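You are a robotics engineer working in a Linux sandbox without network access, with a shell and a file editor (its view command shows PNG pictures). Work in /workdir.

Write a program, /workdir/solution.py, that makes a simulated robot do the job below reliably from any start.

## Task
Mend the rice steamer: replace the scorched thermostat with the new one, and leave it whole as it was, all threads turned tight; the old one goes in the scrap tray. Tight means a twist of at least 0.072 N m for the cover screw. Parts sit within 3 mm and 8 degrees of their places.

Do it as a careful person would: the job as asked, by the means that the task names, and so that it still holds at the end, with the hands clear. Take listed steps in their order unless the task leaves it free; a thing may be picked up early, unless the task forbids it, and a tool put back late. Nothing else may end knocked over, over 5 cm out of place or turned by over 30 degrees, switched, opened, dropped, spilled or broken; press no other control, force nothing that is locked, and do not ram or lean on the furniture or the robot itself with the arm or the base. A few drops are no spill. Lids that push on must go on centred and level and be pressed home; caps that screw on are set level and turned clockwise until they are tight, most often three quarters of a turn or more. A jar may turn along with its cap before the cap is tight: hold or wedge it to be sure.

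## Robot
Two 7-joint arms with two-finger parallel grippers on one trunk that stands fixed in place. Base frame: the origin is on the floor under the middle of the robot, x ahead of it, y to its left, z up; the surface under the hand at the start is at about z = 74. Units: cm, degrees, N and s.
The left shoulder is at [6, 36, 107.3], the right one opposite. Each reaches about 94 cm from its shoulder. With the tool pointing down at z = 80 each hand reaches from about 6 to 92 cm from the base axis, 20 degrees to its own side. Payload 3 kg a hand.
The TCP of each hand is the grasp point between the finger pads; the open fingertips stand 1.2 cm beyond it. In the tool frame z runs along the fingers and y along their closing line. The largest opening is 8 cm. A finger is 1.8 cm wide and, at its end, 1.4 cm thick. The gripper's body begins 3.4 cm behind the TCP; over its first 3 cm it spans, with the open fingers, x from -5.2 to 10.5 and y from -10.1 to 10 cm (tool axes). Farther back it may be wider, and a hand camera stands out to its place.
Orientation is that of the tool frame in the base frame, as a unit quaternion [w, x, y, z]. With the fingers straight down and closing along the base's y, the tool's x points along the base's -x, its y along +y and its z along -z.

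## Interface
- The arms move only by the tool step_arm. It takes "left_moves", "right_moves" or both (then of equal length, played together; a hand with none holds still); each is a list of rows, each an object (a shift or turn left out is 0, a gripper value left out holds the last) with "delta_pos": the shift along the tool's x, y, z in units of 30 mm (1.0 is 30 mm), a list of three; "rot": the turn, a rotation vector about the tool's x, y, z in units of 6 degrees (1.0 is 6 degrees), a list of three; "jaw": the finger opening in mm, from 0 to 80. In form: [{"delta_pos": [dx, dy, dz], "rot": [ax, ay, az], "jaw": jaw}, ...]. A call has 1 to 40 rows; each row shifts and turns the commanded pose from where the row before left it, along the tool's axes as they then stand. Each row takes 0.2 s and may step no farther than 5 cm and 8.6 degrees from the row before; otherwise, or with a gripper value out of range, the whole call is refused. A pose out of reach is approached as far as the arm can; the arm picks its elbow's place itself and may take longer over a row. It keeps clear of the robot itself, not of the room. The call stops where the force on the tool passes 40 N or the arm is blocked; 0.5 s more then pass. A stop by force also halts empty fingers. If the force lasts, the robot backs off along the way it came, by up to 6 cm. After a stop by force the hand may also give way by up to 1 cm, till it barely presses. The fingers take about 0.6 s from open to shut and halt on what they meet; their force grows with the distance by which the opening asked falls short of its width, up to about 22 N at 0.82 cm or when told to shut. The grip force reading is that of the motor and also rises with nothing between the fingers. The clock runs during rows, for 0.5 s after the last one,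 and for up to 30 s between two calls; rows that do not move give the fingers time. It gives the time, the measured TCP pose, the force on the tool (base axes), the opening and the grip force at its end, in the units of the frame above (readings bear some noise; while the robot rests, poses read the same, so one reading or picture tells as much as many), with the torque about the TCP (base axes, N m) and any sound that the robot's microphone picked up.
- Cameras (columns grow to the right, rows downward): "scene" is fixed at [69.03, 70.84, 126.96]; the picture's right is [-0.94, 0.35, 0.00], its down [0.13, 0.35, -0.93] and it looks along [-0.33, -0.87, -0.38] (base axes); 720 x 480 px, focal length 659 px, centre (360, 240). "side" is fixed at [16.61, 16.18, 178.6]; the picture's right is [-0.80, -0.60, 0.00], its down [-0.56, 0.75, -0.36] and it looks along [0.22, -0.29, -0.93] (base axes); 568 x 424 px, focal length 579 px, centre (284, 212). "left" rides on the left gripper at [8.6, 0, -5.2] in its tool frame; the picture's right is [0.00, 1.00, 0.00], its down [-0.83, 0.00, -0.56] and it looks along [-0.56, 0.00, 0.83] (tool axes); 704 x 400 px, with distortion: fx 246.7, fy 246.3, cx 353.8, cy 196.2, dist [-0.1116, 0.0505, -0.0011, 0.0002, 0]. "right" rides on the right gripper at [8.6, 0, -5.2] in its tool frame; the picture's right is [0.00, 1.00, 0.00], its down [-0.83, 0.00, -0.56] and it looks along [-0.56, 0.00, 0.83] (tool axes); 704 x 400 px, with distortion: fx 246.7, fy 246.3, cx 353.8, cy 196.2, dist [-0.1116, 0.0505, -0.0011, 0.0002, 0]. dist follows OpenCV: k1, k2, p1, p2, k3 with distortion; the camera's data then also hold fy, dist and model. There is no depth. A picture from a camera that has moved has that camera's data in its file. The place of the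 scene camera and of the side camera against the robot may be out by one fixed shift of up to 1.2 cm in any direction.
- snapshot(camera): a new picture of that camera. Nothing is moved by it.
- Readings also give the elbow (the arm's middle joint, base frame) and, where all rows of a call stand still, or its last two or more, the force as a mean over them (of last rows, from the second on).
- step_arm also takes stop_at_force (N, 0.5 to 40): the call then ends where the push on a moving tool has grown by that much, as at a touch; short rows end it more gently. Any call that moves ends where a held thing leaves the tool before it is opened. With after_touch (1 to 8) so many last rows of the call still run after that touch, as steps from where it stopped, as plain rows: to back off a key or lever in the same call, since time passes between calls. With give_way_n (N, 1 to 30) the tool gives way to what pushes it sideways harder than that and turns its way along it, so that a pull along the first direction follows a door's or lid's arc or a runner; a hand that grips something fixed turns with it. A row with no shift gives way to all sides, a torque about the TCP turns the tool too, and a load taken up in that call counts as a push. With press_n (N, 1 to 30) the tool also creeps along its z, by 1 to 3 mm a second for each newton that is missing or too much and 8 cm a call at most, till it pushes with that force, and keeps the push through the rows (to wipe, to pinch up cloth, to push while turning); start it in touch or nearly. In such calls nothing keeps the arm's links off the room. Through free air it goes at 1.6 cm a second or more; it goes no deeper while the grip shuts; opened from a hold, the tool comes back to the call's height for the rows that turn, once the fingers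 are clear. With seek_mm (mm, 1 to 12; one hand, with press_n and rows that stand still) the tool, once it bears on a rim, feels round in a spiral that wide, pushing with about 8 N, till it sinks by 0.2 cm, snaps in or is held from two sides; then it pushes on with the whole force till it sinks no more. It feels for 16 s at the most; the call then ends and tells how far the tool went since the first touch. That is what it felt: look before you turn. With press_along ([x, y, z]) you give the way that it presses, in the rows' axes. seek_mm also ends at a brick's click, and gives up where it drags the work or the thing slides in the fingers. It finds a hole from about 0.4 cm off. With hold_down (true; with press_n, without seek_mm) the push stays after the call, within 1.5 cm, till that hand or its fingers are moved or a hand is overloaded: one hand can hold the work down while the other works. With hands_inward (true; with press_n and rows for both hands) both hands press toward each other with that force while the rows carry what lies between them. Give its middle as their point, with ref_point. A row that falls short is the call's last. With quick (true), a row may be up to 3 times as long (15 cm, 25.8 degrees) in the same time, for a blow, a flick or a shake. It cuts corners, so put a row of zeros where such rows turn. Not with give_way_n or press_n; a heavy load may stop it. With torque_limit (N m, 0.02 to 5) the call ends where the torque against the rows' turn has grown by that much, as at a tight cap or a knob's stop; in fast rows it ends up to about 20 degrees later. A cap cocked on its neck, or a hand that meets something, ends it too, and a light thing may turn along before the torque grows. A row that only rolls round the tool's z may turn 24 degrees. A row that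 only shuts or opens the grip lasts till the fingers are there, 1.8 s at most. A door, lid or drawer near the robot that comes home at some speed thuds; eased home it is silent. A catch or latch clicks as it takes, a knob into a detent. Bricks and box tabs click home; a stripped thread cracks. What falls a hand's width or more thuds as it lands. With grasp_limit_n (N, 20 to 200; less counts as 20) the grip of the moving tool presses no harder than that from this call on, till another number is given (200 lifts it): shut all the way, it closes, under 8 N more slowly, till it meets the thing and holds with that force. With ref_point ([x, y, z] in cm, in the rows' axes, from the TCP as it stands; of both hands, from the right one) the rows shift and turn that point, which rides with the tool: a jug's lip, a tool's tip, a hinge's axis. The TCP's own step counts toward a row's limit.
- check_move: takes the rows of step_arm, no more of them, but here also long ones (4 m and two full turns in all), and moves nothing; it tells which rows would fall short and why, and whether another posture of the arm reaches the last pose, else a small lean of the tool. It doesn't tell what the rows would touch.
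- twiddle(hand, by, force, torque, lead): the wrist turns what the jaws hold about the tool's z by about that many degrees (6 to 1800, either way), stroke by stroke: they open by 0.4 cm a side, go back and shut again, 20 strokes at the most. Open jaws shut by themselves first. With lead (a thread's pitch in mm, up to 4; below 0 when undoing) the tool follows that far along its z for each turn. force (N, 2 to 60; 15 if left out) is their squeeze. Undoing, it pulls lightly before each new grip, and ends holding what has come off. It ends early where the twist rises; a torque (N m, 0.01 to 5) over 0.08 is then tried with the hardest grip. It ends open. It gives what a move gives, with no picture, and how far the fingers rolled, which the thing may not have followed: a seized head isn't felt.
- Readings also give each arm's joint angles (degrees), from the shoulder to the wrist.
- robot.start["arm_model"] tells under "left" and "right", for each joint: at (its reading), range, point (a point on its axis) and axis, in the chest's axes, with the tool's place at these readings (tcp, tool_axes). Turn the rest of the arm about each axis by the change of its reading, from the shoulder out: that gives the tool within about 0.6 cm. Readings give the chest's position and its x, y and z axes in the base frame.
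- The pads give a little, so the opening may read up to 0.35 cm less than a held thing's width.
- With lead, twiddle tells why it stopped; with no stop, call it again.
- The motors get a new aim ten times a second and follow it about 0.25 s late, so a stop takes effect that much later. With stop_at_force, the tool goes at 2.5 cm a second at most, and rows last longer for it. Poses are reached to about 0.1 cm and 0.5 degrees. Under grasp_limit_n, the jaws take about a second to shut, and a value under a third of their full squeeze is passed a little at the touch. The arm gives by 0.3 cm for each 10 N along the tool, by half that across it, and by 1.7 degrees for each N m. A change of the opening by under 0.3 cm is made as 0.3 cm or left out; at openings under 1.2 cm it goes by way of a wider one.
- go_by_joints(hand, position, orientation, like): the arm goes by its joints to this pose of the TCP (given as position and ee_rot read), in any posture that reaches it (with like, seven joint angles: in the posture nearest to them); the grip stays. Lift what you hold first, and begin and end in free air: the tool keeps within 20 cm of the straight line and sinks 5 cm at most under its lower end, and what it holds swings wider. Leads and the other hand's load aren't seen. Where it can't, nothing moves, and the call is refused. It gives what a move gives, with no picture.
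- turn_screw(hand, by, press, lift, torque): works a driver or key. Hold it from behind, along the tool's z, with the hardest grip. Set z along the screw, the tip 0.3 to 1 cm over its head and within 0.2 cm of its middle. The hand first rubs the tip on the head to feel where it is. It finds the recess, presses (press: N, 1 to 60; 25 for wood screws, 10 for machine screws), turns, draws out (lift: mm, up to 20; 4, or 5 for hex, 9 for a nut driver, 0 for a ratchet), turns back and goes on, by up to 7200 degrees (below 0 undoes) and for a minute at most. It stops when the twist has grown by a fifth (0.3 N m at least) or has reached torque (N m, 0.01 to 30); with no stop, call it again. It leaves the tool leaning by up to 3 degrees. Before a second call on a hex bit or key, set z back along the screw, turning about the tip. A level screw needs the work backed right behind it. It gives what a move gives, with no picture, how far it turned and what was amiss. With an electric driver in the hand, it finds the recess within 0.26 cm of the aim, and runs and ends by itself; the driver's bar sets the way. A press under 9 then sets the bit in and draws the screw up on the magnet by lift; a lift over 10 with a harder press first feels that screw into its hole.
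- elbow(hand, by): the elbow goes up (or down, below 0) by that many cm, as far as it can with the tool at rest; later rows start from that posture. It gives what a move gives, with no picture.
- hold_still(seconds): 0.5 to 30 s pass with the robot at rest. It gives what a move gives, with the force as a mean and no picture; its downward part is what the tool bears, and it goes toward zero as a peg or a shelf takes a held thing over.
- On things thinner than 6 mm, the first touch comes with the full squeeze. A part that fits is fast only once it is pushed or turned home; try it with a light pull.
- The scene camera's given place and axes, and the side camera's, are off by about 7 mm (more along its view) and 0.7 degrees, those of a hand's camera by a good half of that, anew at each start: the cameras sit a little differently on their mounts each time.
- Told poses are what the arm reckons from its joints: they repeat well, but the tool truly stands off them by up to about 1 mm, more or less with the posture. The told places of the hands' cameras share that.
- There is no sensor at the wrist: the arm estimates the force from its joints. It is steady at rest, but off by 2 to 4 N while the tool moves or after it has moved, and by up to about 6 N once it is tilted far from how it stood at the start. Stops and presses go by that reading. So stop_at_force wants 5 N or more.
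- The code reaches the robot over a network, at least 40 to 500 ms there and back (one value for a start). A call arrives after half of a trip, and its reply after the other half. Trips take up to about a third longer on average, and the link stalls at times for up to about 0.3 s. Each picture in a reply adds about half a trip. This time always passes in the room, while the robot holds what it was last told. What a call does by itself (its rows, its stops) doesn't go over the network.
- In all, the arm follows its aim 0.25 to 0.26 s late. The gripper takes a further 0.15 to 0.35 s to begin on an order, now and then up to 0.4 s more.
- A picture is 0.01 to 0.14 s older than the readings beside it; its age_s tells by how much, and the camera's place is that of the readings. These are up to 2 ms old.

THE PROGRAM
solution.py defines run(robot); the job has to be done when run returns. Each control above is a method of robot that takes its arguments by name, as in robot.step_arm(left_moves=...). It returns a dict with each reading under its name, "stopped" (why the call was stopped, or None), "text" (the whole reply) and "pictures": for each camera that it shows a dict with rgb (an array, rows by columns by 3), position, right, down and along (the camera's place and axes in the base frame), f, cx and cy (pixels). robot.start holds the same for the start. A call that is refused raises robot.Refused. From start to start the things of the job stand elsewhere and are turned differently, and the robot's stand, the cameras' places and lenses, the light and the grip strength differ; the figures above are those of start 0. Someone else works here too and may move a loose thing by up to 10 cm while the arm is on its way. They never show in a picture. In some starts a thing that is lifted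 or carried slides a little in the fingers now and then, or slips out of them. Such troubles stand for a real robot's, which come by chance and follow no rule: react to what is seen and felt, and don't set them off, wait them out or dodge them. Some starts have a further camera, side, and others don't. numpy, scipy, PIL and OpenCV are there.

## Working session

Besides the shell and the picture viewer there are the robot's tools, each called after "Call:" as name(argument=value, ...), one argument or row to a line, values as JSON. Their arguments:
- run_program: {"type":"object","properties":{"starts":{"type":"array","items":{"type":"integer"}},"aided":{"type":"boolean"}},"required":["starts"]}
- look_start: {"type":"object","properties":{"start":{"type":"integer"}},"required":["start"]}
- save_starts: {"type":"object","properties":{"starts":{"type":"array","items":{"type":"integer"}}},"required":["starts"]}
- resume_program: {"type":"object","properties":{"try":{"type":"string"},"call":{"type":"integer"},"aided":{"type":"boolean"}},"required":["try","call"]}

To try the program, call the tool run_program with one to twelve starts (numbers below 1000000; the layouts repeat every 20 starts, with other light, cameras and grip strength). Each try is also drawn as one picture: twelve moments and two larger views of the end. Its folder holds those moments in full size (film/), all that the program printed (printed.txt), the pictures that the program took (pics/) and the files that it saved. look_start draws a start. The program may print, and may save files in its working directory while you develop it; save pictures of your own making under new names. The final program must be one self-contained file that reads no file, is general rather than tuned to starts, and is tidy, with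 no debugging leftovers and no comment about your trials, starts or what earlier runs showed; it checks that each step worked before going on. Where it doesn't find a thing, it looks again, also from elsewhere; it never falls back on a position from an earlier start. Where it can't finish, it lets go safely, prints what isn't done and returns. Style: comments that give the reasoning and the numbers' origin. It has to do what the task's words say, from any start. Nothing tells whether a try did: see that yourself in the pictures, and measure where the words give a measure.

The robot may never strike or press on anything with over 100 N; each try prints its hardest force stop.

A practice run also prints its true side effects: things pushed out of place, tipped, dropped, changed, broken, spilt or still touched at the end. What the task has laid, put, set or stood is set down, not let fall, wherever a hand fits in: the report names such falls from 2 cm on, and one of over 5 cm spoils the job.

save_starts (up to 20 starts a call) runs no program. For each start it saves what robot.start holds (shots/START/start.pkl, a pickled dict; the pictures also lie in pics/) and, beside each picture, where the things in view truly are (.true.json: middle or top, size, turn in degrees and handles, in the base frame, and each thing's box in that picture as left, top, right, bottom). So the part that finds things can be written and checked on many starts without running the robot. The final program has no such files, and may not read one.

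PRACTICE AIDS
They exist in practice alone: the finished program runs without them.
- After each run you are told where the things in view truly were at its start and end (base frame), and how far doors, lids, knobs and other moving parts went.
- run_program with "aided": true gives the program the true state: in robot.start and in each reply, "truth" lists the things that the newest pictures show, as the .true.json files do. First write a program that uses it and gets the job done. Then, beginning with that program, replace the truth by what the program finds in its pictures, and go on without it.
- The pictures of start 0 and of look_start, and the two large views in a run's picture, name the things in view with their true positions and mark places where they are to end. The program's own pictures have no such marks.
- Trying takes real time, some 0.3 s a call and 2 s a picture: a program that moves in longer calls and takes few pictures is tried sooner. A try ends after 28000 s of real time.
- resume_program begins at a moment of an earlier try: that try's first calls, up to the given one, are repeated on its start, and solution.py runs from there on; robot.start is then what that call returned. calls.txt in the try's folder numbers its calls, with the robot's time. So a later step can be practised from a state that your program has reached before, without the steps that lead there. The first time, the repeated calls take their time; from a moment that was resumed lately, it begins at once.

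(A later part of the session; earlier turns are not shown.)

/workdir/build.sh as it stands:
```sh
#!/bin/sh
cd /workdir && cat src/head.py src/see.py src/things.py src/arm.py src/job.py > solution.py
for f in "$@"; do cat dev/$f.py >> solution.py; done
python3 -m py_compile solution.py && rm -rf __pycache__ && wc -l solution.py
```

Call:
run_program(
  starts=[220,221,222,223,224,225,226,227,228,229,230,231],
)

```text
start 220: the program ran to its end; ended at 1447 s after 704 calls; force stops 0; side effects: none; picture: runs/060_start220/film.png
truly, at the start (base frame, cm): new thermostat middle [55.3, -11.5, 77.1], turned 156.0 degrees; rice steamer bottom cover middle [47.8, 8.5, 90.7], turned -90.0 degrees; cover screw middle [47.8, 16.1, 89.9], turned -90.0 degrees; cover screw middle [47.8, 0.9, 89.9], turned -90.0 degrees; scrap top [37.8, -17.0, 75.6], turned -90.0 degrees; rice steamer leaflet middle [75.2, -21.4, 87.3], turned -86.0 degrees; upturned rice steamer middle [46.7, 8.5, 82.9], turned -90.0 degrees; rice steamer job board middle [44.8, 8.5, 75.1], turned -90.0 degrees; scrap tray middle [37.8, -17.0, 76.6], turned -90.0 degrees
truly, at the end (base frame, cm): new thermostat middle [47.9, 8.5, 87.1], turned 156.0 degrees; rice steamer bottom cover middle [47.9, 8.4, 90.7], turned -91.0 degrees; cover screw middle [47.9, 16.0, 89.9], turned -32.0 degrees; cover screw middle [47.9, 0.8, 89.9], turned 132.0 degrees; scorched thermostat middle [38.1, -16.9, 77.5], turned -91.0 degrees; scrap top [37.8, -17.0, 75.6], turned -90.0 degrees; rice steamer leaflet middle [75.2, -21.4, 87.3], turned -86.0 degrees; scrap tray middle [37.8, -17.0, 76.6], turned -90.0 degrees; upturned rice steamer middle [46.9, 8.4, 82.9], turned -90.0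 degrees
The steamer is mended.

start 221: the program ran to its end; ended at 1342 s after 715 calls; force stops 0; side effects: none; picture: runs/060_start221/film.png
truly, at the start (base frame, cm): new thermostat middle [61.1, -8.1, 77.1], turned 111.0 degrees; rice steamer bottom cover middle [57.8, 8.5, 90.7], turned -90.0 degrees; cover screw middle [57.8, 16.1, 89.9], turned -90.0 degrees; cover screw middle [57.8, 0.9, 89.9], turned -90.0 degrees; scrap top [47.8, -17.0, 75.6], turned -90.0 degrees; upturned rice steamer middle [56.7, 8.5, 82.9], turned -90.0 degrees; scrap tray middle [47.8, -17.0, 76.6], turned -90.0 degrees; rice steamer leaflet middle [88.4, -17.2, 87.3], turned -95.0 degrees; rice steamer job board middle [54.8, 8.5, 75.1], turned -90.0 degrees; stubby screwdriver middle [41.8, 0.0, 76.8], turned -90.0 degrees
truly, at the end (base frame, cm): new thermostat middle [58.0, 8.4, 87.1], turned 67.0 degrees; rice steamer bottom cover middle [58.1, 8.4, 90.7], turned -90.0 degrees; cover screw middle [58.0, 16.0, 89.9], turned -112.0 degrees; cover screw middle [58.0, 0.8, 89.9], turned -124.0 degrees; scorched thermostat middle [48.1, -16.9, 77.5], turned -90.0 degrees; scrap top [47.8, -17.0, 75.6], turned -90.0 degrees; scrap tray middle [47.8, -17.0, 76.6], turned -90.0 degrees; rice steamer leaflet middle [88.4, -17.2, 87.3], turned -95.0 degrees; upturned rice steamer middle [57.0, 8.4, 82.9], turned -90.0 degrees; stubby screwdriver middle [42.1, 0.0, 76.8], turned -90.0 degrees
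The steamer is mended.

start 222: the program ran to its end; ended at 1419 s after 780 calls; force stops 0; side effects: none; picture: runs/060_start222/film.png
truly, at the start (base frame, cm): new thermostat middle [57.2, -5.2, 77.1], turned 92.0 degrees; rice steamer bottom cover middle [47.8, 13.5, 90.7], turned -90.0 degrees; cover screw middle [47.8, 21.1, 89.9], turned -90.0 degrees; cover screw middle [47.8, 5.9, 89.9], turned -90.0 degrees; scrap top [37.8, -12.0, 75.6], turned -90.0 degrees; scrap tray middle [37.8, -12.0, 76.6], turned -90.0 degrees; rice steamer leaflet middle [79.6, -13.9, 87.3], turned -99.0 degrees; upturned rice steamer middle [46.7, 13.5, 82.9], turned -90.0 degrees
truly, at the end (base frame, cm): new thermostat middle [48.0, 13.1, 87.1], turned 92.0 degrees; rice steamer bottom cover middle [48.0, 13.1, 90.7], turned -90.0 degrees; cover screw middle [48.0, 20.8, 89.9], turned -177.0 degrees; cover screw middle [48.0, 5.6, 89.9], turned 63.0 degrees; scorched thermostat middle [38.0, -12.0, 77.5], turned -90.0 degrees; scrap top [37.8, -12.0, 75.6], turned -90.0 degrees; rice steamer leaflet middle [79.6, -13.9, 87.3], turned -99.0 degrees; scrap tray middle [37.8, -12.0, 76.6], turned -90.0 degrees; upturned rice steamer middle [47.0, 13.2, 82.9], turned -90.0 degrees; rice steamer job board middle [44.9, 13.4, 75.1], turned -90.0 degrees
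Trying again: the cover slipped out of the fingers.
The steamer is mended.

start 223: the program ran to its end; ended at 1384 s after 749 calls; force stops 0; side effects: none; picture: runs/060_start223/film.png
truly, at the start (base frame, cm): new thermostat middle [66.2, -14.9, 77.1], turned 36.0 degrees; rice steamer bottom cover middle [57.8, 3.5, 90.7], turned -90.0 degrees; cover screw middle [57.8, 11.1, 89.9], turned -90.0 degrees; cover screw middle [57.8, -4.1, 89.9], turned -90.0 degrees; scrap top [47.8, -22.0, 75.6], turned -90.0 degrees; scrap tray middle [47.8, -22.0, 76.6], turned -90.0 degrees; upturned rice steamer middle [56.7, 3.5, 82.9], turned -90.0 degrees; stubby screwdriver middle [41.8, -5.0, 76.8], turned -90.0 degrees; rice steamer job board middle [54.8, 3.5, 75.1], turned -90.0 degrees; rice steamer leaflet middle [85.5, -24.0, 87.3], turned -94.0 degrees
truly, at the end (base frame, cm): new thermostat middle [57.9, 3.6, 87.1], turned 52.0 degrees; rice steamer bottom cover middle [58.0, 3.5, 90.7], turned -90.0 degrees; cover screw middle [57.9, 11.1, 89.9], turned -32.0 degrees; cover screw middle [57.9, -4.1, 89.9], turned 145.0 degrees; scorched thermostat middle [48.1, -21.3, 77.5], turned -90.0 degrees; scrap top [47.8, -22.0, 75.6], turned -90.0 degrees; scrap tray middle [47.8, -22.0, 76.6], turned -90.0 degrees; rice steamer leaflet middle [85.5, -24.0, 87.3], turned -94.0 degrees; stubby screwdriver middle [41.8, -4.5, 76.8], turned -90.0 degrees; upturned rice steamer middle [56.9, 3.5, 82.9], turned -90.0 degrees; rice steamer job board middle [54.8, 3.5, 75.1], turned -90.0 degrees
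The steamer is mended.

start 224: the program ran to its end; ended at 1262 s after 738 calls; force stops 0; side effects: none; picture: runs/060_start224/film.png
truly, at the start (base frame, cm): new thermostat middle [69.1, -6.9, 77.1], turned 45.0 degrees; rice steamer bottom cover middle [57.8, 13.5, 90.7], turned -90.0 degrees; cover screw middle [57.8, 21.1, 89.9], turned -90.0 degrees; cover screw middle [57.8, 5.9, 89.9], turned -90.0 degrees; scrap top [47.8, -12.0, 75.6], turned -90.0 degrees; upturned rice steamer middle [56.7, 13.5, 82.9], turned -90.0 degrees; scrap tray middle [47.8, -12.0, 76.6], turned -90.0 degrees; rice steamer leaflet middle [84.0, -11.9, 87.3], turned -92.0 degrees; rice steamer job board middle [54.8, 13.5, 75.1], turned -90.0 degrees; stubby screwdriver middle [41.8, 5.0, 76.8], turned -90.0 degrees
truly, at the end (base frame, cm): new thermostat middle [58.0, 13.3, 87.1], turned 45.0 degrees; rice steamer bottom cover middle [58.1, 13.3, 90.7], turned -90.0 degrees; cover screw middle [58.1, 20.9, 89.9], turned 153.0 degrees; cover screw middle [58.0, 5.7, 89.9], turned 142.0 degrees; scorched thermostat middle [48.1, -12.0, 77.5], turned -90.0 degrees; scrap top [47.8, -12.0, 75.6], turned -90.0 degrees; scrap tray middle [47.8, -12.0, 76.6], turned -90.0 degrees; upturned rice steamer middle [57.0, 13.3, 82.9], turned -90.0 degrees; rice steamer leaflet middle [84.0, -11.9, 87.3], turned -92.0 degrees; rice steamer job board middle [54.9, 13.5, 75.1], turned -90.0 degrees
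The steamer is mended.

start 225: the program ran to its end; ended at 1356 s after 730 calls; force stops 0; side effects: none; picture: runs/060_start225/film.png
truly, at the start (base frame, cm): new thermostat middle [59.2, -11.9, 77.1], turned -19.0 degrees; rice steamer bottom cover middle [52.8, 8.5, 90.7], turned -90.0 degrees; cover screw middle [52.8, 16.1, 89.9], turned -90.0 degrees; cover screw middle [52.8, 0.9, 89.9], turned -90.0 degrees; scrap top [42.8, -17.0, 75.6], turned -90.0 degrees; rice steamer leaflet middle [85.7, -18.5, 87.3], turned -82.0 degrees; scrap tray middle [42.8, -17.0, 76.6], turned -90.0 degrees; upturned rice steamer middle [51.7, 8.5, 82.9], turned -90.0 degrees; rice steamer job board middle [49.8, 8.5, 75.1], turned -90.0 degrees
truly, at the end (base frame, cm): new thermostat middle [52.9, 8.4, 87.1], turned -19.0 degrees; rice steamer bottom cover middle [53.0, 8.5, 90.7], turned -90.0 degrees; cover screw middle [53.0, 16.0, 89.9], turned -100.0 degrees; cover screw middle [52.9, 0.8, 89.9], turned -114.0 degrees; scorched thermostat middle [43.0, -16.9, 77.5], turned -90.0 degrees; scrap top [42.8, -17.0, 75.6], turned -90.0 degrees; scrap tray middle [42.8, -17.0, 76.6], turned -90.0 degrees; rice steamer leaflet middle [85.7, -18.5, 87.3], turned -82.0 degrees; upturned rice steamer middle [51.9, 8.5, 82.9], turned -90.0 degrees
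The steamer is mended.

start 226: the program ran to its end; ended at 1390 s after 807 calls; force stops 0; side effects: none; picture: runs/060_start226/film.png
truly, at the start (base frame, cm): new thermostat middle [69.5, -6.5, 77.1], turned -108.0 degrees; rice steamer bottom cover middle [57.8, 13.5, 90.7], turned -90.0 degrees; cover screw middle [57.8, 21.1, 89.9], turned -90.0 degrees; cover screw middle [57.8, 5.9, 89.9], turned -90.0 degrees; scrap top [47.8, -12.0, 75.6], turned -90.0 degrees; upturned rice steamer middle [56.7, 13.5, 82.9], turned -90.0 degrees; scrap tray middle [47.8, -12.0, 76.6], turned -90.0 degrees; rice steamer job board middle [54.8, 13.5, 75.1], turned -90.0 degrees; stubby screwdriver middle [41.8, 5.0, 76.8], turned -90.0 degrees
truly, at the end (base frame, cm): new thermostat middle [57.9, 13.4, 87.1], turned -109.0 degrees; rice steamer bottom cover middle [57.9, 13.3, 90.7], turned -91.0 degrees; cover screw middle [57.9, 21.0, 89.9], turned 86.0 degrees; cover screw middle [57.8, 5.8, 89.9], turned -12.0 degrees; scorched thermostat middle [48.0, -12.0, 77.5], turned -95.0 degrees; scrap top [47.8, -12.0, 75.6], turned -90.0 degrees; scrap tray middle [47.8, -12.0, 76.6], turned -90.0 degrees; upturned rice steamer middle [56.8, 13.4, 82.9], turned -90.0 degrees; rice steamer job board middle [54.8, 13.5, 75.1], turned -90.0 degrees; rice steamer leaflet middle [89.0, -15.5, 87.3], turned -99.0 degrees
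Trying again: the screwdriver slipped out of the fingers.
Trying again: the screwdriver first had to be moved into the open.
The steamer is mended.

start 227: the program ran to its end; ended at 1385 s after 725 calls; force stops 0; side effects: none; picture: runs/060_start227/film.png
truly, at the start (base frame, cm): new thermostat middle [68.7, -3.4, 77.1], turned -47.0 degrees; rice steamer bottom cover middle [57.8, 13.5, 90.7], turned -90.0 degrees; cover screw middle [57.8, 21.1, 89.9], turned -90.0 degrees; cover screw middle [57.8, 5.9, 89.9], turned -90.0 degrees; scrap top [53.1, -10.9, 75.6], turned 82.0 degrees; scrap tray middle [53.1, -10.9, 76.6], turned 82.0 degrees; upturned rice steamer middle [56.7, 13.5, 82.9], turned -90.0 degrees; stubby screwdriver middle [41.8, 5.0, 76.8], turned -90.0 degrees; rice steamer job board middle [54.8, 13.5, 75.1], turned -90.0 degrees
truly, at the end (base frame, cm): new thermostat middle [58.1, 13.6, 87.1], turned -47.0 degrees; rice steamer bottom cover middle [58.1, 13.6, 90.7], turned -91.0 degrees; cover screw middle [58.1, 21.1, 89.9], turned 159.0 degrees; cover screw middle [58.0, 5.9, 89.9], turned -126.0 degrees; scorched thermostat middle [53.3, -10.8, 77.5], turned -83.0 degrees; scrap top [53.1, -10.9, 75.6], turned 82.0 degrees; scrap tray middle [53.1, -10.9, 76.6], turned 82.0 degrees; upturned rice steamer middle [57.0, 13.6, 82.9], turned -90.0 degrees; rice steamer job board middle [54.9, 13.5, 75.1], turned -90.0 degrees; rice steamer leaflet middle [89.1, -14.5, 87.3], turned -88.0 degrees
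The steamer is mended.

start 228: the program ran to its end; ended at 1497 s after 941 calls; force stops 0; side effects: none; picture: runs/060_start228/film.png
truly, at the start (base frame, cm): new thermostat middle [59.1, -5.9, 77.1], turned 124.0 degrees; rice steamer bottom cover middle [52.8, 13.5, 90.7], turned -90.0 degrees; cover screw middle [52.8, 21.1, 89.9], turned -90.0 degrees; cover screw middle [52.8, 5.9, 89.9], turned -90.0 degrees; scrap top [42.8, -12.0, 75.6], turned -90.0 degrees; upturned rice steamer middle [51.7, 13.5, 82.9], turned -90.0 degrees; rice steamer leaflet middle [85.0, -13.8, 87.3], turned -90.0 degrees; rice steamer job board middle [49.8, 13.5, 75.1], turned -90.0 degrees; stubby screwdriver middle [36.8, 5.0, 76.8], turned -90.0 degrees; scrap tray middle [42.8, -12.0, 76.6], turned -90.0 degrees
truly, at the end (base frame, cm): new thermostat middle [59.1, -5.9, 77.1], turned 124.0 degrees; rice steamer bottom cover middle [52.5, 13.1, 90.7], turned -86.0 degrees; cover screw middle [52.0, 20.7, 90.3], turned 165.0 degrees; cover screw middle [53.1, 5.5, 90.3], turned -151.0 degrees; scrap top [42.8, -12.0, 75.6], turned -90.0 degrees; scrap tray middle [42.8, -12.0, 76.6], turned -90.0 degrees; upturned rice steamer middle [51.5, 13.0, 82.9], turned -86.0 degrees; rice steamer leaflet middle [85.0, -13.8, 87.3], turned -90.0 degrees; rice steamer job board middle [49.8, 13.5, 75.1], turned -90.0 degrees
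Trying again: the screwdriver or the cover has shifted.
Trying again: the screwdriver sits askew in the fingers.
Trying again: the screwdriver or the cover has shifted.
Trying again: the screwdriver or the cover has shifted.
Trying again: the screwdriver sits askew in the fingers.
Stopped: the screwdriver or the cover has shifted. Not done: undo the second screw; lay the screwdriver down; take off the cover; take out the lever; take out the spring; put the old thermostat in the tray; seat the new thermostat; put back the spring; put back the lever; put back the cover; tighten the first screw; tighten the second screw; put back the screwdriver.

start 229: the program ran to its end; ended at 1232 s after 680 calls; force stops 0; side effects: none; picture: runs/060_start229/film.png
truly, at the start (base frame, cm): new thermostat middle [58.8, -5.0, 77.1], turned 168.0 degrees; rice steamer bottom cover middle [47.8, 13.5, 90.7], turned -90.0 degrees; cover screw middle [47.8, 21.1, 89.9], turned -90.0 degrees; cover screw middle [47.8, 5.9, 89.9], turned -90.0 degrees; scrap top [37.8, -12.0, 75.6], turned -90.0 degrees; rice steamer leaflet middle [79.3, -10.0, 87.3], turned -105.0 degrees; upturned rice steamer middle [46.7, 13.5, 82.9], turned -90.0 degrees; scrap tray middle [37.8, -12.0, 76.6], turned -90.0 degrees
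truly, at the end (base frame, cm): new thermostat middle [47.9, 13.2, 87.1], turned 169.0 degrees; rice steamer bottom cover middle [47.9, 13.3, 90.7], turned -90.0 degrees; cover screw middle [47.9, 20.8, 89.9], turned -178.0 degrees; cover screw middle [48.0, 5.6, 89.9], turned 153.0 degrees; scorched thermostat middle [38.0, -12.1, 77.5], turned -90.0 degrees; scrap top [37.8, -12.0, 75.6], turned -90.0 degrees; scrap tray middle [37.8, -12.0, 76.6], turned -90.0 degrees; rice steamer leaflet middle [79.3, -10.0, 87.3], turned -105.0 degrees; upturned rice steamer middle [46.9, 13.2, 82.9], turned -90.0 degrees; rice steamer job board middle [44.8, 13.4, 75.1], turned -90.0 degrees
The steamer is mended.

start 230: the program ran to its end; ended at 1322 s after 739 calls; force stops 0; side effects: none; picture: runs/060_start230/film.png
truly, at the start (base frame, cm): new thermostat middle [52.2, -8.7, 77.1], turned 78.0 degrees; rice steamer bottom cover middle [47.8, 8.5, 90.7], turned -90.0 degrees; cover screw middle [47.8, 16.1, 89.9], turned -90.0 degrees; cover screw middle [47.8, 0.9, 89.9], turned -90.0 degrees; scrap top [37.8, -17.0, 75.6], turned -90.0 degrees; rice steamer leaflet middle [76.1, -14.0, 87.3], turned -96.0 degrees; upturned rice steamer middle [46.7, 8.5, 82.9], turned -90.0 degrees; scrap tray middle [37.8, -17.0, 76.6], turned -90.0 degrees
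truly, at the end (base frame, cm): new thermostat middle [48.0, 8.3, 87.1], turned 74.0 degrees; rice steamer bottom cover middle [48.1, 8.2, 90.7], turned -90.0 degrees; cover screw middle [48.1, 0.7, 89.9], turned -128.0 degrees; scorched thermostat middle [38.1, -16.9, 77.5], turned -90.0 degrees; scrap top [37.8, -17.0, 75.6], turned -90.0 degrees; rice steamer leaflet middle [76.1, -14.0, 87.3], turned -96.0 degrees; scrap tray middle [37.8, -17.0, 76.6], turned -90.0 degrees; upturned rice steamer middle [47.0, 8.3, 82.9], turned -90.0 degrees
The steamer is mended.

start 231: the program ran to its end; ended at 1531 s after 754 calls; force stops 0; side effects: none; picture: runs/060_start231/film.png
truly, at the start (base frame, cm): new thermostat middle [58.7, -13.2, 77.1], turned 16.0 degrees; rice steamer bottom cover middle [52.8, 3.5, 90.7], turned -90.0 degrees; scrap top [42.8, -22.0, 75.6], turned -90.0 degrees; upturned rice steamer middle [51.7, 3.5, 82.9], turned -90.0 degrees; scrap tray middle [42.8, -22.0, 76.6], turned -90.0 degrees
truly, at the end (base frame, cm): new thermostat middle [52.9, 3.3, 87.1], turned -58.0 degrees; rice steamer bottom cover middle [52.9, 3.2, 90.7], turned -90.0 degrees; cover screw middle [52.9, 10.9, 89.9], turned 138.0 degrees; cover screw middle [52.9, -4.3, 89.9], turned 123.0 degrees; scorched thermostat middle [43.0, -22.1, 77.5], turned -89.0 degrees; scrap top [42.8, -22.0, 75.6], turned -90.0 degrees; scrap tray middle [42.8, -22.0, 76.6], turned -90.0 degrees; rice steamer leaflet middle [80.0, -25.6, 87.3], turned -86.0 degrees; upturned rice steamer middle [51.9, 3.3, 82.9], turned -90.0 degrees; stubby screwdriver middle [36.3, -5.0, 76.8], turned -93.0 degrees
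Trying again: the screwdriver slipped out of the fingers.
Trying again: the screwdriver first had to be moved into the open.
The steamer is mended.
```

View /workdir/runs/060_start228/film.png

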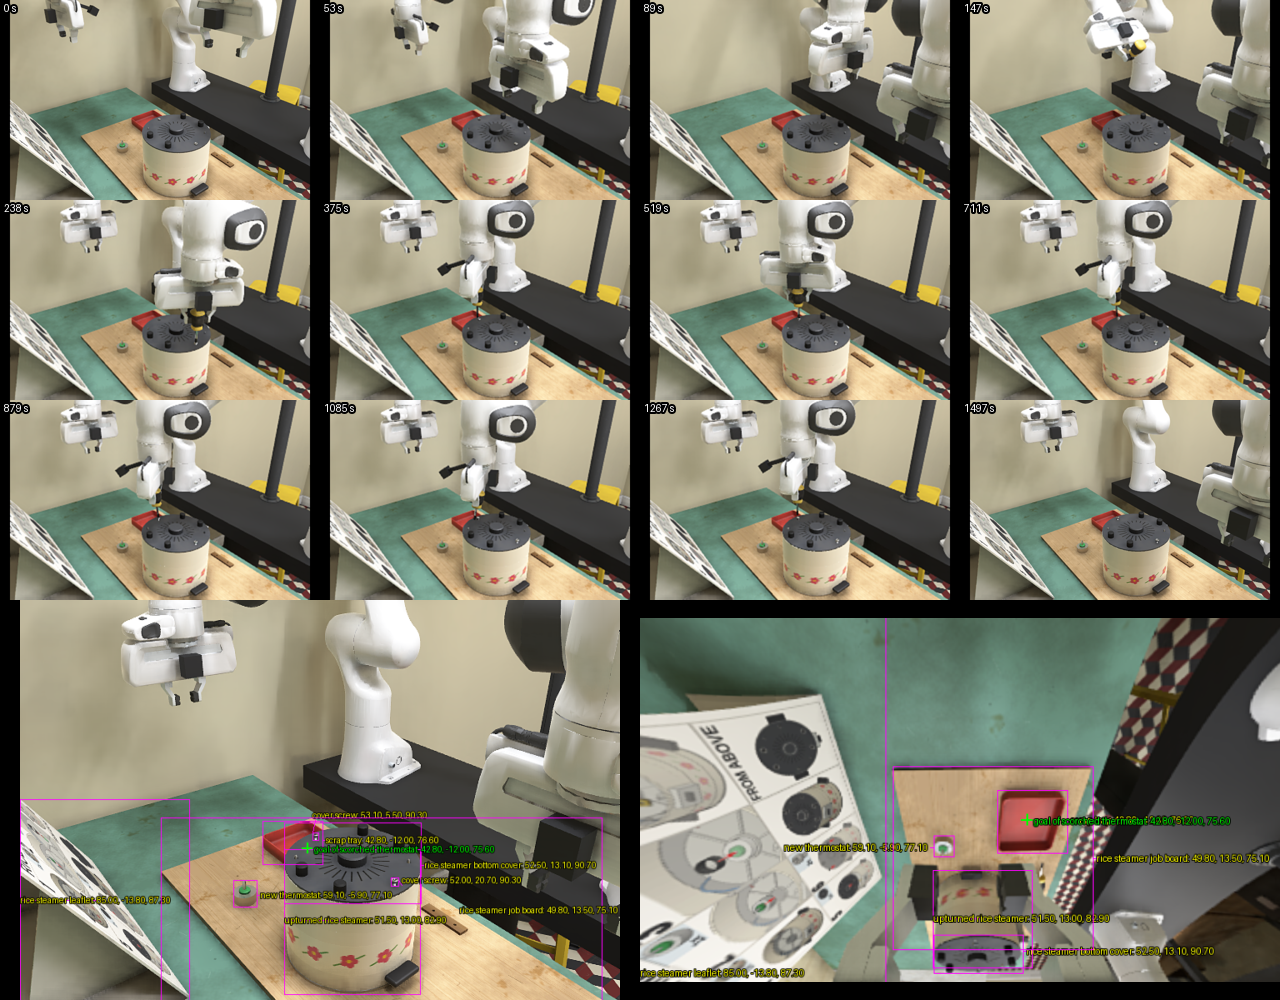

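```bash
cd /workdir; ls runs/060_start228 | head; ls runs/060_start228/pics | wc -l; ls runs/060_start228/pics | grep png | tr '\n' ' ' | cut -c1-2500; cat runs/060_start228/pics/$(ls runs/060_start228/pics | grep json | tail -1); head -3 runs/060_start228/calls.txt
```

```text
calls.txt
film
film.png
pics
printed.txt
solution.py
326
000_left.png 000_right.png 000_scene.png 000_side.png 006_right.png 014_left.png 019_left.png 023_left.png 026_left.png 030_left.png 034_left.png 037_left.png 044_left.png 053_right.png 058_right.png 063_right.png 069_right.png 073_right.png 079_right.png 083_right.png 089_right.png 090_right.png 092_right.png 094_right.png 100_right.png 116_left.png 132_left.png 133_left.png 145_left.png 153_left.png 161_left.png 166_left.png 172_left.png 180_left.png 188_left.png 193_left.png 199_left.png 207_left.png 215_left.png 222_left.png 229_left.png 238_left.png 239_left.png 250_left.png 255_left.png 261_left.png 266_left.png 271_left.png 276_left.png 284_left.png 289_left.png 295_left.png 302_left.png 310_left.png 315_left.png 323_left.png 328_left.png 332_left.png 337_left.png 343_left.png 348_left.png 353_left.png 358_left.png 366_left.png 370_left.png 377_left.png 383_left.png 388_left.png 393_left.png 398_left.png 403_left.png 409_left.png 414_left.png 421_left.png 426_left.png 434_left.png 439_left.png 444_left.png 450_left.png 455_left.png 460_left.png 464_left.png 469_left.png 477_left.png 482_left.png 489_left.png 494_left.png 500_left.png 505_left.png 510_left.png 515_left.png 519_left.png 524_right.png 544_right.png 547_right.png 561_left.png 575_left.png 576_left.png 587_left.png 592_left.png 597_left.png 602_left.png 607_left.png 612_left.png 617_left.png 623_left.png 630_left.png 635_left.png 640_left.png 645_left.png 652_left.png 657_left.png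 664_left.png 671_left.png 679_left.png 686_left.png 690_left.png 691_left.png 701_left.png 709_left.png 715_left.png 722_left.png 729_left.png 737_left.png 744_left.png 751_left.png 759_left.png 766_left.png 770_left.png 775_right.png 796_right.png 799_right.png 810_left.png 824_left.png 825_left.png 836_left.png 841_left.png 846_left.png 851_left.png 856_left.png 861_left.png 866_left.png 871_left.png 878_left.png 883_left.png 889_left.png 894_left.png 899_left.png 904_left.png 909_left.png 914_left.png 921_left.png 926_left.png 931_left.png 936_left.png 941_left.png 947_left.png 952_left.png 957_left.png 964_left.png 971_left.png 978_left.png 984_right.png 
{"position": [45.05, -15.22, 109.28], "right": [-1.0, -0.0006, 0.0009], "down": [0.0008, 0.1852, 0.9827], "along": [-0.0008, 0.9827, -0.1852], "f": 246.7, "cx": 353.8, "cy": 196.2, "fy": 246.3, "dist": [-0.1116, 0.0505, -0.0011, 0.0002, 0], "model": "radial", "age_s": 0.031}1 1.4 s step_arm
2 3.9 s step_arm
3 5.3 s step_arm
```

```bash
cd /workdir && python3 - <<'EOF'
import cv2,numpy as np,json
P='runs/060_start228/pics/%03d_left'
ids=[145,222,250,255,271,276,289,310,348,409,460,519]
ims=[]
for i in ids:
    im=cv2.imread(P%i+'.png')[60:330,200:510]; im=cv2.resize(im,None,fx=1.3,fy=1.3,interpolation=cv2.INTER_CUBIC)
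    cv2.putText(im,str(i),(5,20),0,0.7,(0,255,255),2); ims.append(im)
cv2.imwrite('/tmp/s228.png',np.vstack([np.hstack(ims[k:k+4]) for k in (0,4,8)]))
EOF
awk 'NR>=245 && NR<=330{printf "%s:%s:%s ", $1,$2,substr($4,1,4)}' runs/060_start228/calls.txt
```

```text
245:406.9:snap 246:408.4:step 247:409.6:step 248:411.3:step 249:412.5:step 250:412.6:snap 251:414.1:step 252:415.3:step 253:417.0:step 254:418.2:step 255:418.4:snap 256:419.8:step 257:421.0:step 258:422.7:step 259:427.9:step 260:429.1:step 261:432.8:step 262:432.9:snap 263:434.4:step 264:435.6:step 265:437.3:step 266:442.5:step 267:443.8:step 268:447.4:step 269:447.6:snap 270:449.1:step 271:450.3:step 272:451.9:step 273:453.2:step 274:453.3:snap 275:454.8:step 276:456.0:step 277:457.7:step 278:465.4:step 279:466.6:step 280:470.2:step 281:470.4:snap 282:471.9:step 283:473.1:step 284:474.7:step 285:476.0:step 286:476.1:snap 287:477.6:step 288:479.2:step 289:480.5:step 290:480.6:snap 291:482.1:step 292:483.3:step 293:484.9:step 294:486.2:step 295:486.3:snap 296:487.8:step 297:489.1:step 298:490.7:step 299:492.0:step 300:492.1:snap 301:493.6:step 302:494.8:step 303:496.5:step 304:497.7:step 305:497.8:snap 306:499.3:step 307:500.6:step 308:502.2:step 309:503.4:step 310:503.6:snap 311:505.1:step 312:506.3:step 313:508.0:step 314:509.2:step 315:509.3:snap 316:510.8:step 317:512.1:step 318:513.7:step 319:518.9:step 320:520.2:step 321:523.8:step 322:524.0:snap 323:525.4:step 324:527.1:step 325:528.3:step 326:528.5:snap 327:530.2:step 328:531.4:step 329:533.0:step 330:540.3:step 
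```

View /tmp/s228.png

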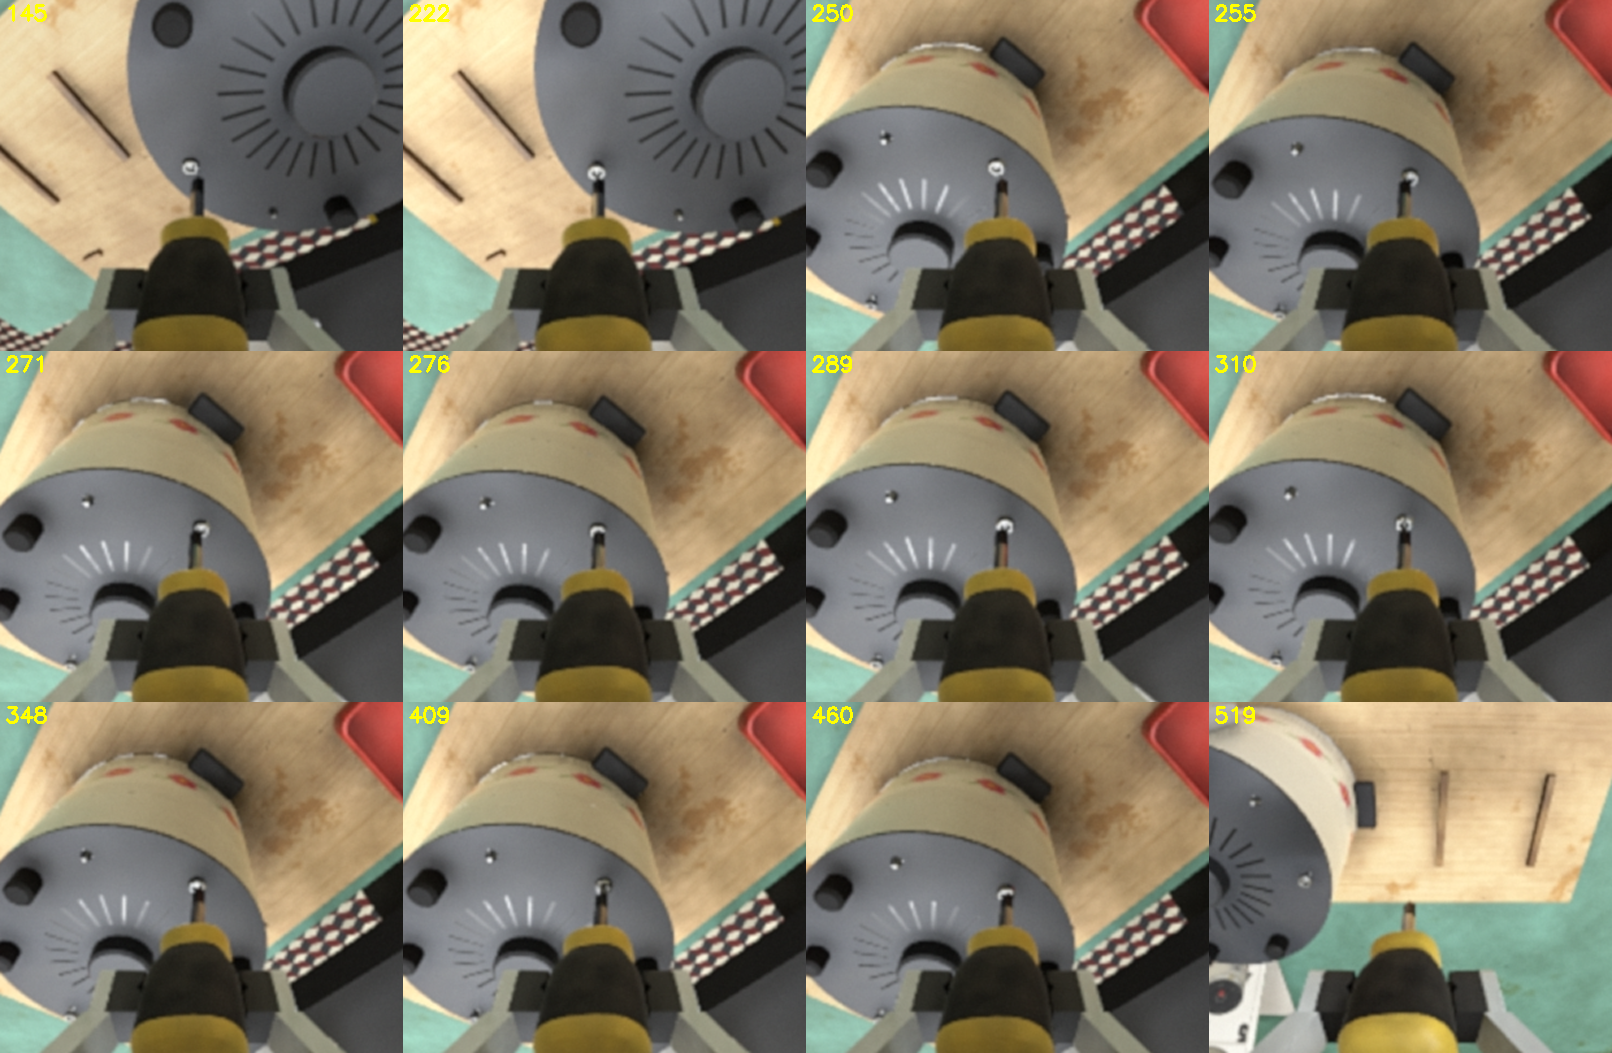

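```bash
cd /workdir && ./build.sh hooks
```

```text
1402 solution.py
```

Call:
run_program(
  starts=[228,232,233,234,235,236,237,238],
  aided=true,
)

```text
start 228: the program ran to its end; ended at 1354 s after 784 calls; force stops 1, the hardest at 40 N; side effects: none; picture: runs/061_start228/film.png
truly, at the start (base frame, cm): new thermostat middle [59.1, -5.9, 77.1], turned 124.0 degrees; rice steamer bottom cover middle [52.8, 13.5, 90.7], turned -90.0 degrees; cover screw middle [52.8, 21.1, 89.9], turned -90.0 degrees; cover screw middle [52.8, 5.9, 89.9], turned -90.0 degrees; scrap top [42.8, -12.0, 75.6], turned -90.0 degrees; upturned rice steamer middle [51.7, 13.5, 82.9], turned -90.0 degrees; rice steamer leaflet middle [85.0, -13.8, 87.3], turned -90.0 degrees; rice steamer job board middle [49.8, 13.5, 75.1], turned -90.0 degrees; stubby screwdriver middle [36.8, 5.0, 76.8], turned -90.0 degrees; scrap tray middle [42.8, -12.0, 76.6], turned -90.0 degrees
truly, at the end (base frame, cm): new thermostat middle [53.0, 13.3, 87.1], turned 138.0 degrees; rice steamer bottom cover middle [53.0, 13.4, 90.7], turned -90.0 degrees; cover screw middle [53.0, 21.0, 89.9], turned -74.0 degrees; cover screw middle [53.0, 5.8, 89.9], turned -110.0 degrees; scorched thermostat middle [43.1, -12.1, 77.5], turned -91.0 degrees; scrap top [42.8, -12.0, 75.6], turned -90.0 degrees; scrap tray middle [42.8, -12.0, 76.6], turned -90.0 degrees; upturned rice steamer middle [51.9, 13.4, 82.9], turned -90.0 degrees; rice steamer leaflet middle [85.0, -13.8, 87.3], turned -90.0 degrees; rice steamer job board middle [49.8, 13.5, 75.1], turned -90.0 degrees
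The steamer is mended.

start 232: the program ran to its end; ended at 1319 s after 749 calls; force stops 0; side effects: none; picture: runs/061_start232/film.png
truly, at the start (base frame, cm): new thermostat middle [66.1, -15.6, 77.1], turned -145.0 degrees; rice steamer bottom cover middle [57.8, 3.5, 90.7], turned -90.0 degrees; cover screw middle [57.8, 11.1, 89.9], turned -90.0 degrees; cover screw middle [57.8, -4.1, 89.9], turned -90.0 degrees; scrap top [47.8, -22.0, 75.6], turned -90.0 degrees; upturned rice steamer middle [56.7, 3.5, 82.9], turned -90.0 degrees; scrap tray middle [47.8, -22.0, 76.6], turned -90.0 degrees; rice steamer job board middle [54.8, 3.5, 75.1], turned -90.0 degrees; stubby screwdriver middle [41.8, -5.0, 76.8], turned -90.0 degrees
truly, at the end (base frame, cm): rice steamer bottom cover middle [58.0, 3.2, 90.7], turned -90.0 degrees; cover screw middle [58.0, 10.9, 89.9], turned -103.0 degrees; cover screw middle [58.0, -4.3, 89.9], turned 160.0 degrees; scorched thermostat middle [48.1, -22.0, 77.5], turned -90.0 degrees; scrap top [47.8, -22.0, 75.6], turned -90.0 degrees; scrap tray middle [47.8, -22.0, 76.6], turned -90.0 degrees; rice steamer leaflet middle [85.3, -24.2, 87.3], turned -95.0 degrees; stubby screwdriver middle [41.7, -4.8, 76.8], turned -90.0 degrees; upturned rice steamer middle [56.9, 3.3, 82.9], turned -90.0 degrees
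Trying again: the screwdriver slipped out of the fingers.
Trying again: the screwdriver first had to be moved into the open.
The steamer is mended.

start 233: the program ran to its end; ended at 1400 s after 744 calls; force stops 0; side effects: none; picture: runs/061_start233/film.png
truly, at the start (base frame, cm): new thermostat middle [62.9, -12.9, 77.1], turned 127.0 degrees; rice steamer bottom cover middle [57.8, 8.5, 90.7], turned -90.0 degrees; cover screw middle [57.8, 16.1, 89.9], turned -90.0 degrees; cover screw middle [57.8, 0.9, 89.9], turned -90.0 degrees; scrap top [47.8, -17.0, 75.6], turned -90.0 degrees; scrap tray middle [47.8, -17.0, 76.6], turned -90.0 degrees; rice steamer leaflet middle [87.0, -20.1, 87.3], turned -83.0 degrees; upturned rice steamer middle [56.7, 8.5, 82.9], turned -90.0 degrees
truly, at the end (base frame, cm): new thermostat middle [58.0, 8.3, 87.1], turned 77.0 degrees; rice steamer bottom cover middle [58.0, 8.3, 90.7], turned -90.0 degrees; cover screw middle [58.0, 15.9, 89.9], turned -103.0 degrees; cover screw middle [58.1, 0.7, 89.9], turned -104.0 degrees; scorched thermostat middle [48.1, -17.1, 77.5], turned -90.0 degrees; scrap top [47.8, -17.0, 75.6], turned -90.0 degrees; scrap tray middle [47.8, -17.0, 76.6], turned -90.0 degrees; rice steamer leaflet middle [87.0, -20.1, 87.3], turned -83.0 degrees; upturned rice steamer middle [57.0, 8.3, 82.9], turned -90.0 degrees; stubby screwdriver middle [41.5, 0.2, 76.8], turned -89.0 degrees
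The steamer is mended.

start 234: the program ran to its end; ended at 960 s after 540 calls; force stops 0; side effects: none; picture: runs/061_start234/film.png
truly, at the start (base frame, cm): new thermostat middle [65.8, -10.8, 77.1], turned -66.0 degrees; rice steamer bottom cover middle [57.8, 8.5, 90.7], turned -90.0 degrees; cover screw middle [57.8, 16.1, 89.9], turned -90.0 degrees; cover screw middle [57.8, 0.9, 89.9], turned -90.0 degrees; scrap top [53.3, -15.5, 75.6], turned -177.0 degrees; upturned rice steamer middle [56.7, 8.5, 82.9], turned -90.0 degrees; rice steamer leaflet middle [88.2, -13.9, 87.3], turned -85.0 degrees; scrap tray middle [53.3, -15.5, 76.6], turned -177.0 degrees
truly, at the end (base frame, cm): new thermostat middle [57.9, 8.4, 87.1], turned -69.0 degrees; thermostat spring middle [57.5, 19.0, 78.2], turned -109.0 degrees; switch lever middle [62.8, -23.5, 75.8], turned -90.0 degrees; rice steamer bottom cover middle [60.3, 31.9, 77.1], turned -90.0 degrees; cover screw middle [60.2, 39.5, 76.3], turned -28.0 degrees; scorched thermostat middle [53.3, -15.7, 77.5], turned -132.0 degrees; scrap top [53.3, -15.5, 75.6], turned -177.0 degrees; scrap tray middle [53.3, -15.5, 76.6], turned -177.0 degrees; rice steamer leaflet middle [88.2, -13.9, 87.3], turned -85.0 degrees; upturned rice steamer middle [56.8, 8.4, 82.9], turned -90.0 degrees; stubby screwdriver middle [41.9, 0.2, 76.8], turned -90.0 degrees
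Trying again: the new thermostat slipped out of the fingers.
Trying again: the spring slipped out of the fingers.
Trying again: the fingers did not close on the spring.
Trying again: the fingers did not close on the spring.
Trying again: the fingers did not close on the spring.
Trying again: the fingers did not close on the spring.
Stopped: the fingers did not close on the spring. Not done: put back the spring; put back the lever; put back the cover; tighten the first screw; tighten the second screw; put back the screwdriver.

start 235: the program ran to its end; ended at 1213 s after 691 calls; force stops 0; side effects: none; picture: runs/061_start235/film.png
truly, at the start (base frame, cm): new thermostat middle [58.7, -15.7, 77.1], turned -111.0 degrees; rice steamer bottom cover middle [52.8, 3.5, 90.7], turned -90.0 degrees; cover screw middle [52.8, 11.1, 89.9], turned -90.0 degrees; cover screw middle [52.8, -4.1, 89.9], turned -90.0 degrees; scrap top [42.8, -22.0, 75.6], turned -90.0 degrees; scrap tray middle [42.8, -22.0, 76.6], turned -90.0 degrees; upturned rice steamer middle [51.7, 3.5, 82.9], turned -90.0 degrees; stubby screwdriver middle [36.8, -5.0, 76.8], turned -90.0 degrees
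truly, at the end (base frame, cm): new thermostat middle [52.9, 3.2, 87.1], turned -97.0 degrees; rice steamer bottom cover middle [52.9, 3.3, 90.7], turned -91.0 degrees; cover screw middle [53.0, 10.9, 89.9], turned -121.0 degrees; cover screw middle [52.9, -4.3, 89.9], turned -120.0 degrees; scorched thermostat middle [42.9, -22.1, 77.5], turned -90.0 degrees; scrap top [42.8, -22.0, 75.6], turned -90.0 degrees; scrap tray middle [42.8, -22.0, 76.6], turned -90.0 degrees; rice steamer leaflet middle [84.9, -25.2, 87.3], turned -102.0 degrees; upturned rice steamer middle [51.9, 3.3, 82.9], turned -90.0 degrees; stubby screwdriver middle [36.7, -4.9, 76.8], turned -91.0 degrees
The steamer is mended.

start 236: the program ran to its end; ended at 1189 s after 688 calls; force stops 1, the hardest at 40 N; side effects: none; picture: runs/061_start236/film.png
truly, at the start (base frame, cm): new thermostat middle [63.1, -8.9, 77.1], turned -118.0 degrees; rice steamer bottom cover middle [52.8, 8.5, 90.7], turned -90.0 degrees; cover screw middle [52.8, 16.1, 89.9], turned -90.0 degrees; cover screw middle [52.8, 0.9, 89.9], turned -90.0 degrees; scrap top [42.8, -17.0, 75.6], turned -90.0 degrees; upturned rice steamer middle [51.7, 8.5, 82.9], turned -90.0 degrees; rice steamer leaflet middle [82.4, -17.7, 87.3], turned -102.0 degrees; rice steamer job board middle [49.8, 8.5, 75.1], turned -90.0 degrees; scrap tray middle [42.8, -17.0, 76.6], turned -90.0 degrees
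truly, at the end (base frame, cm): new thermostat middle [52.9, 8.3, 87.1], turned -119.0 degrees; rice steamer bottom cover middle [53.0, 8.2, 90.7], turned -90.0 degrees; cover screw middle [53.0, 15.9, 89.9], turned -121.0 degrees; cover screw middle [52.9, 0.7, 89.9], turned -119.0 degrees; scorched thermostat middle [43.0, -17.3, 77.5], turned -91.0 degrees; scrap top [42.8, -17.0, 75.6], turned -90.0 degrees; scrap tray middle [42.8, -17.0, 76.6], turned -90.0 degrees; rice steamer leaflet middle [82.4, -17.7, 87.3], turned -102.0 degrees; upturned rice steamer middle [51.9, 8.3, 82.9], turned -90.0 degrees
The steamer is mended.

start 237: the program ran to its end; ended at 1393 s after 702 calls; force stops 0; side effects: none; picture: runs/061_start237/film.png
truly, at the start (base frame, cm): new thermostat middle [56.2, -12.8, 77.1], turned -80.0 degrees; rice steamer bottom cover middle [52.8, 8.5, 90.7], turned -90.0 degrees; cover screw middle [52.8, 16.1, 89.9], turned -90.0 degrees; cover screw middle [52.8, 0.9, 89.9], turned -90.0 degrees; scrap top [42.8, -17.0, 75.6], turned -90.0 degrees; upturned rice steamer middle [51.7, 8.5, 82.9], turned -90.0 degrees; rice steamer leaflet middle [79.4, -20.7, 87.3], turned -94.0 degrees; rice steamer job board middle [49.8, 8.5, 75.1], turned -90.0 degrees
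truly, at the end (base frame, cm): rice steamer bottom cover middle [53.0, 8.4, 90.7], turned -90.0 degrees; cover screw middle [53.0, 15.9, 89.9], turned 156.0 degrees; cover screw middle [52.9, 0.7, 89.9], turned -119.0 degrees; scorched thermostat middle [43.0, -17.0, 77.5], turned -90.0 degrees; scrap top [42.8, -17.0, 75.6], turned -90.0 degrees; scrap tray middle [42.8, -17.0, 76.6], turned -90.0 degrees; rice steamer leaflet middle [79.4, -20.7, 87.3], turned -94.0 degrees; upturned rice steamer middle [51.9, 8.3, 82.9], turned -90.0 degrees
Trying again: the screwdriver slipped out of the fingers.
The steamer is mended.

start 238: the program ran to its end; ended at 1264 s after 771 calls; force stops 1, the hardest at 40 N; side effects: none; picture: runs/061_start238/film.png
truly, at the start (base frame, cm): new thermostat middle [67.5, -12.0, 77.1], turned 78.0 degrees; rice steamer bottom cover middle [57.8, 8.5, 90.7], turned -90.0 degrees; cover screw middle [57.8, 16.1, 89.9], turned -90.0 degrees; cover screw middle [57.8, 0.9, 89.9], turned -90.0 degrees; scrap top [47.8, -17.0, 75.6], turned -90.0 degrees; scrap tray middle [47.8, -17.0, 76.6], turned -90.0 degrees; upturned rice steamer middle [56.7, 8.5, 82.9], turned -90.0 degrees; rice steamer leaflet middle [88.5, -14.2, 87.3], turned -76.0 degrees; stubby screwdriver middle [41.8, 0.0, 76.8], turned -90.0 degrees; rice steamer job board middle [54.8, 8.5, 75.1], turned -90.0 degrees
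truly, at the end (base frame, cm): new thermostat middle [58.1, 8.3, 87.1], turned 79.0 degrees; rice steamer bottom cover middle [58.1, 8.3, 90.7], turned -90.0 degrees; cover screw middle [58.1, 15.9, 89.9], turned 84.0 degrees; cover screw middle [58.1, 0.7, 89.9], turned 65.0 degrees; scorched thermostat middle [48.1, -17.1, 77.5], turned -90.0 degrees; scrap top [47.8, -17.0, 75.6], turned -90.0 degrees; scrap tray middle [47.8, -17.0, 76.6], turned -90.0 degrees; rice steamer leaflet middle [88.5, -14.2, 87.3], turned -76.0 degrees; upturned rice steamer middle [57.0, 8.3, 82.9], turned -90.0 degrees; stubby screwdriver middle [42.1, 0.1, 76.8], turned -90.0 degrees
Trying again: the new thermostat slipped out of the fingers.
The steamer is mended.
```

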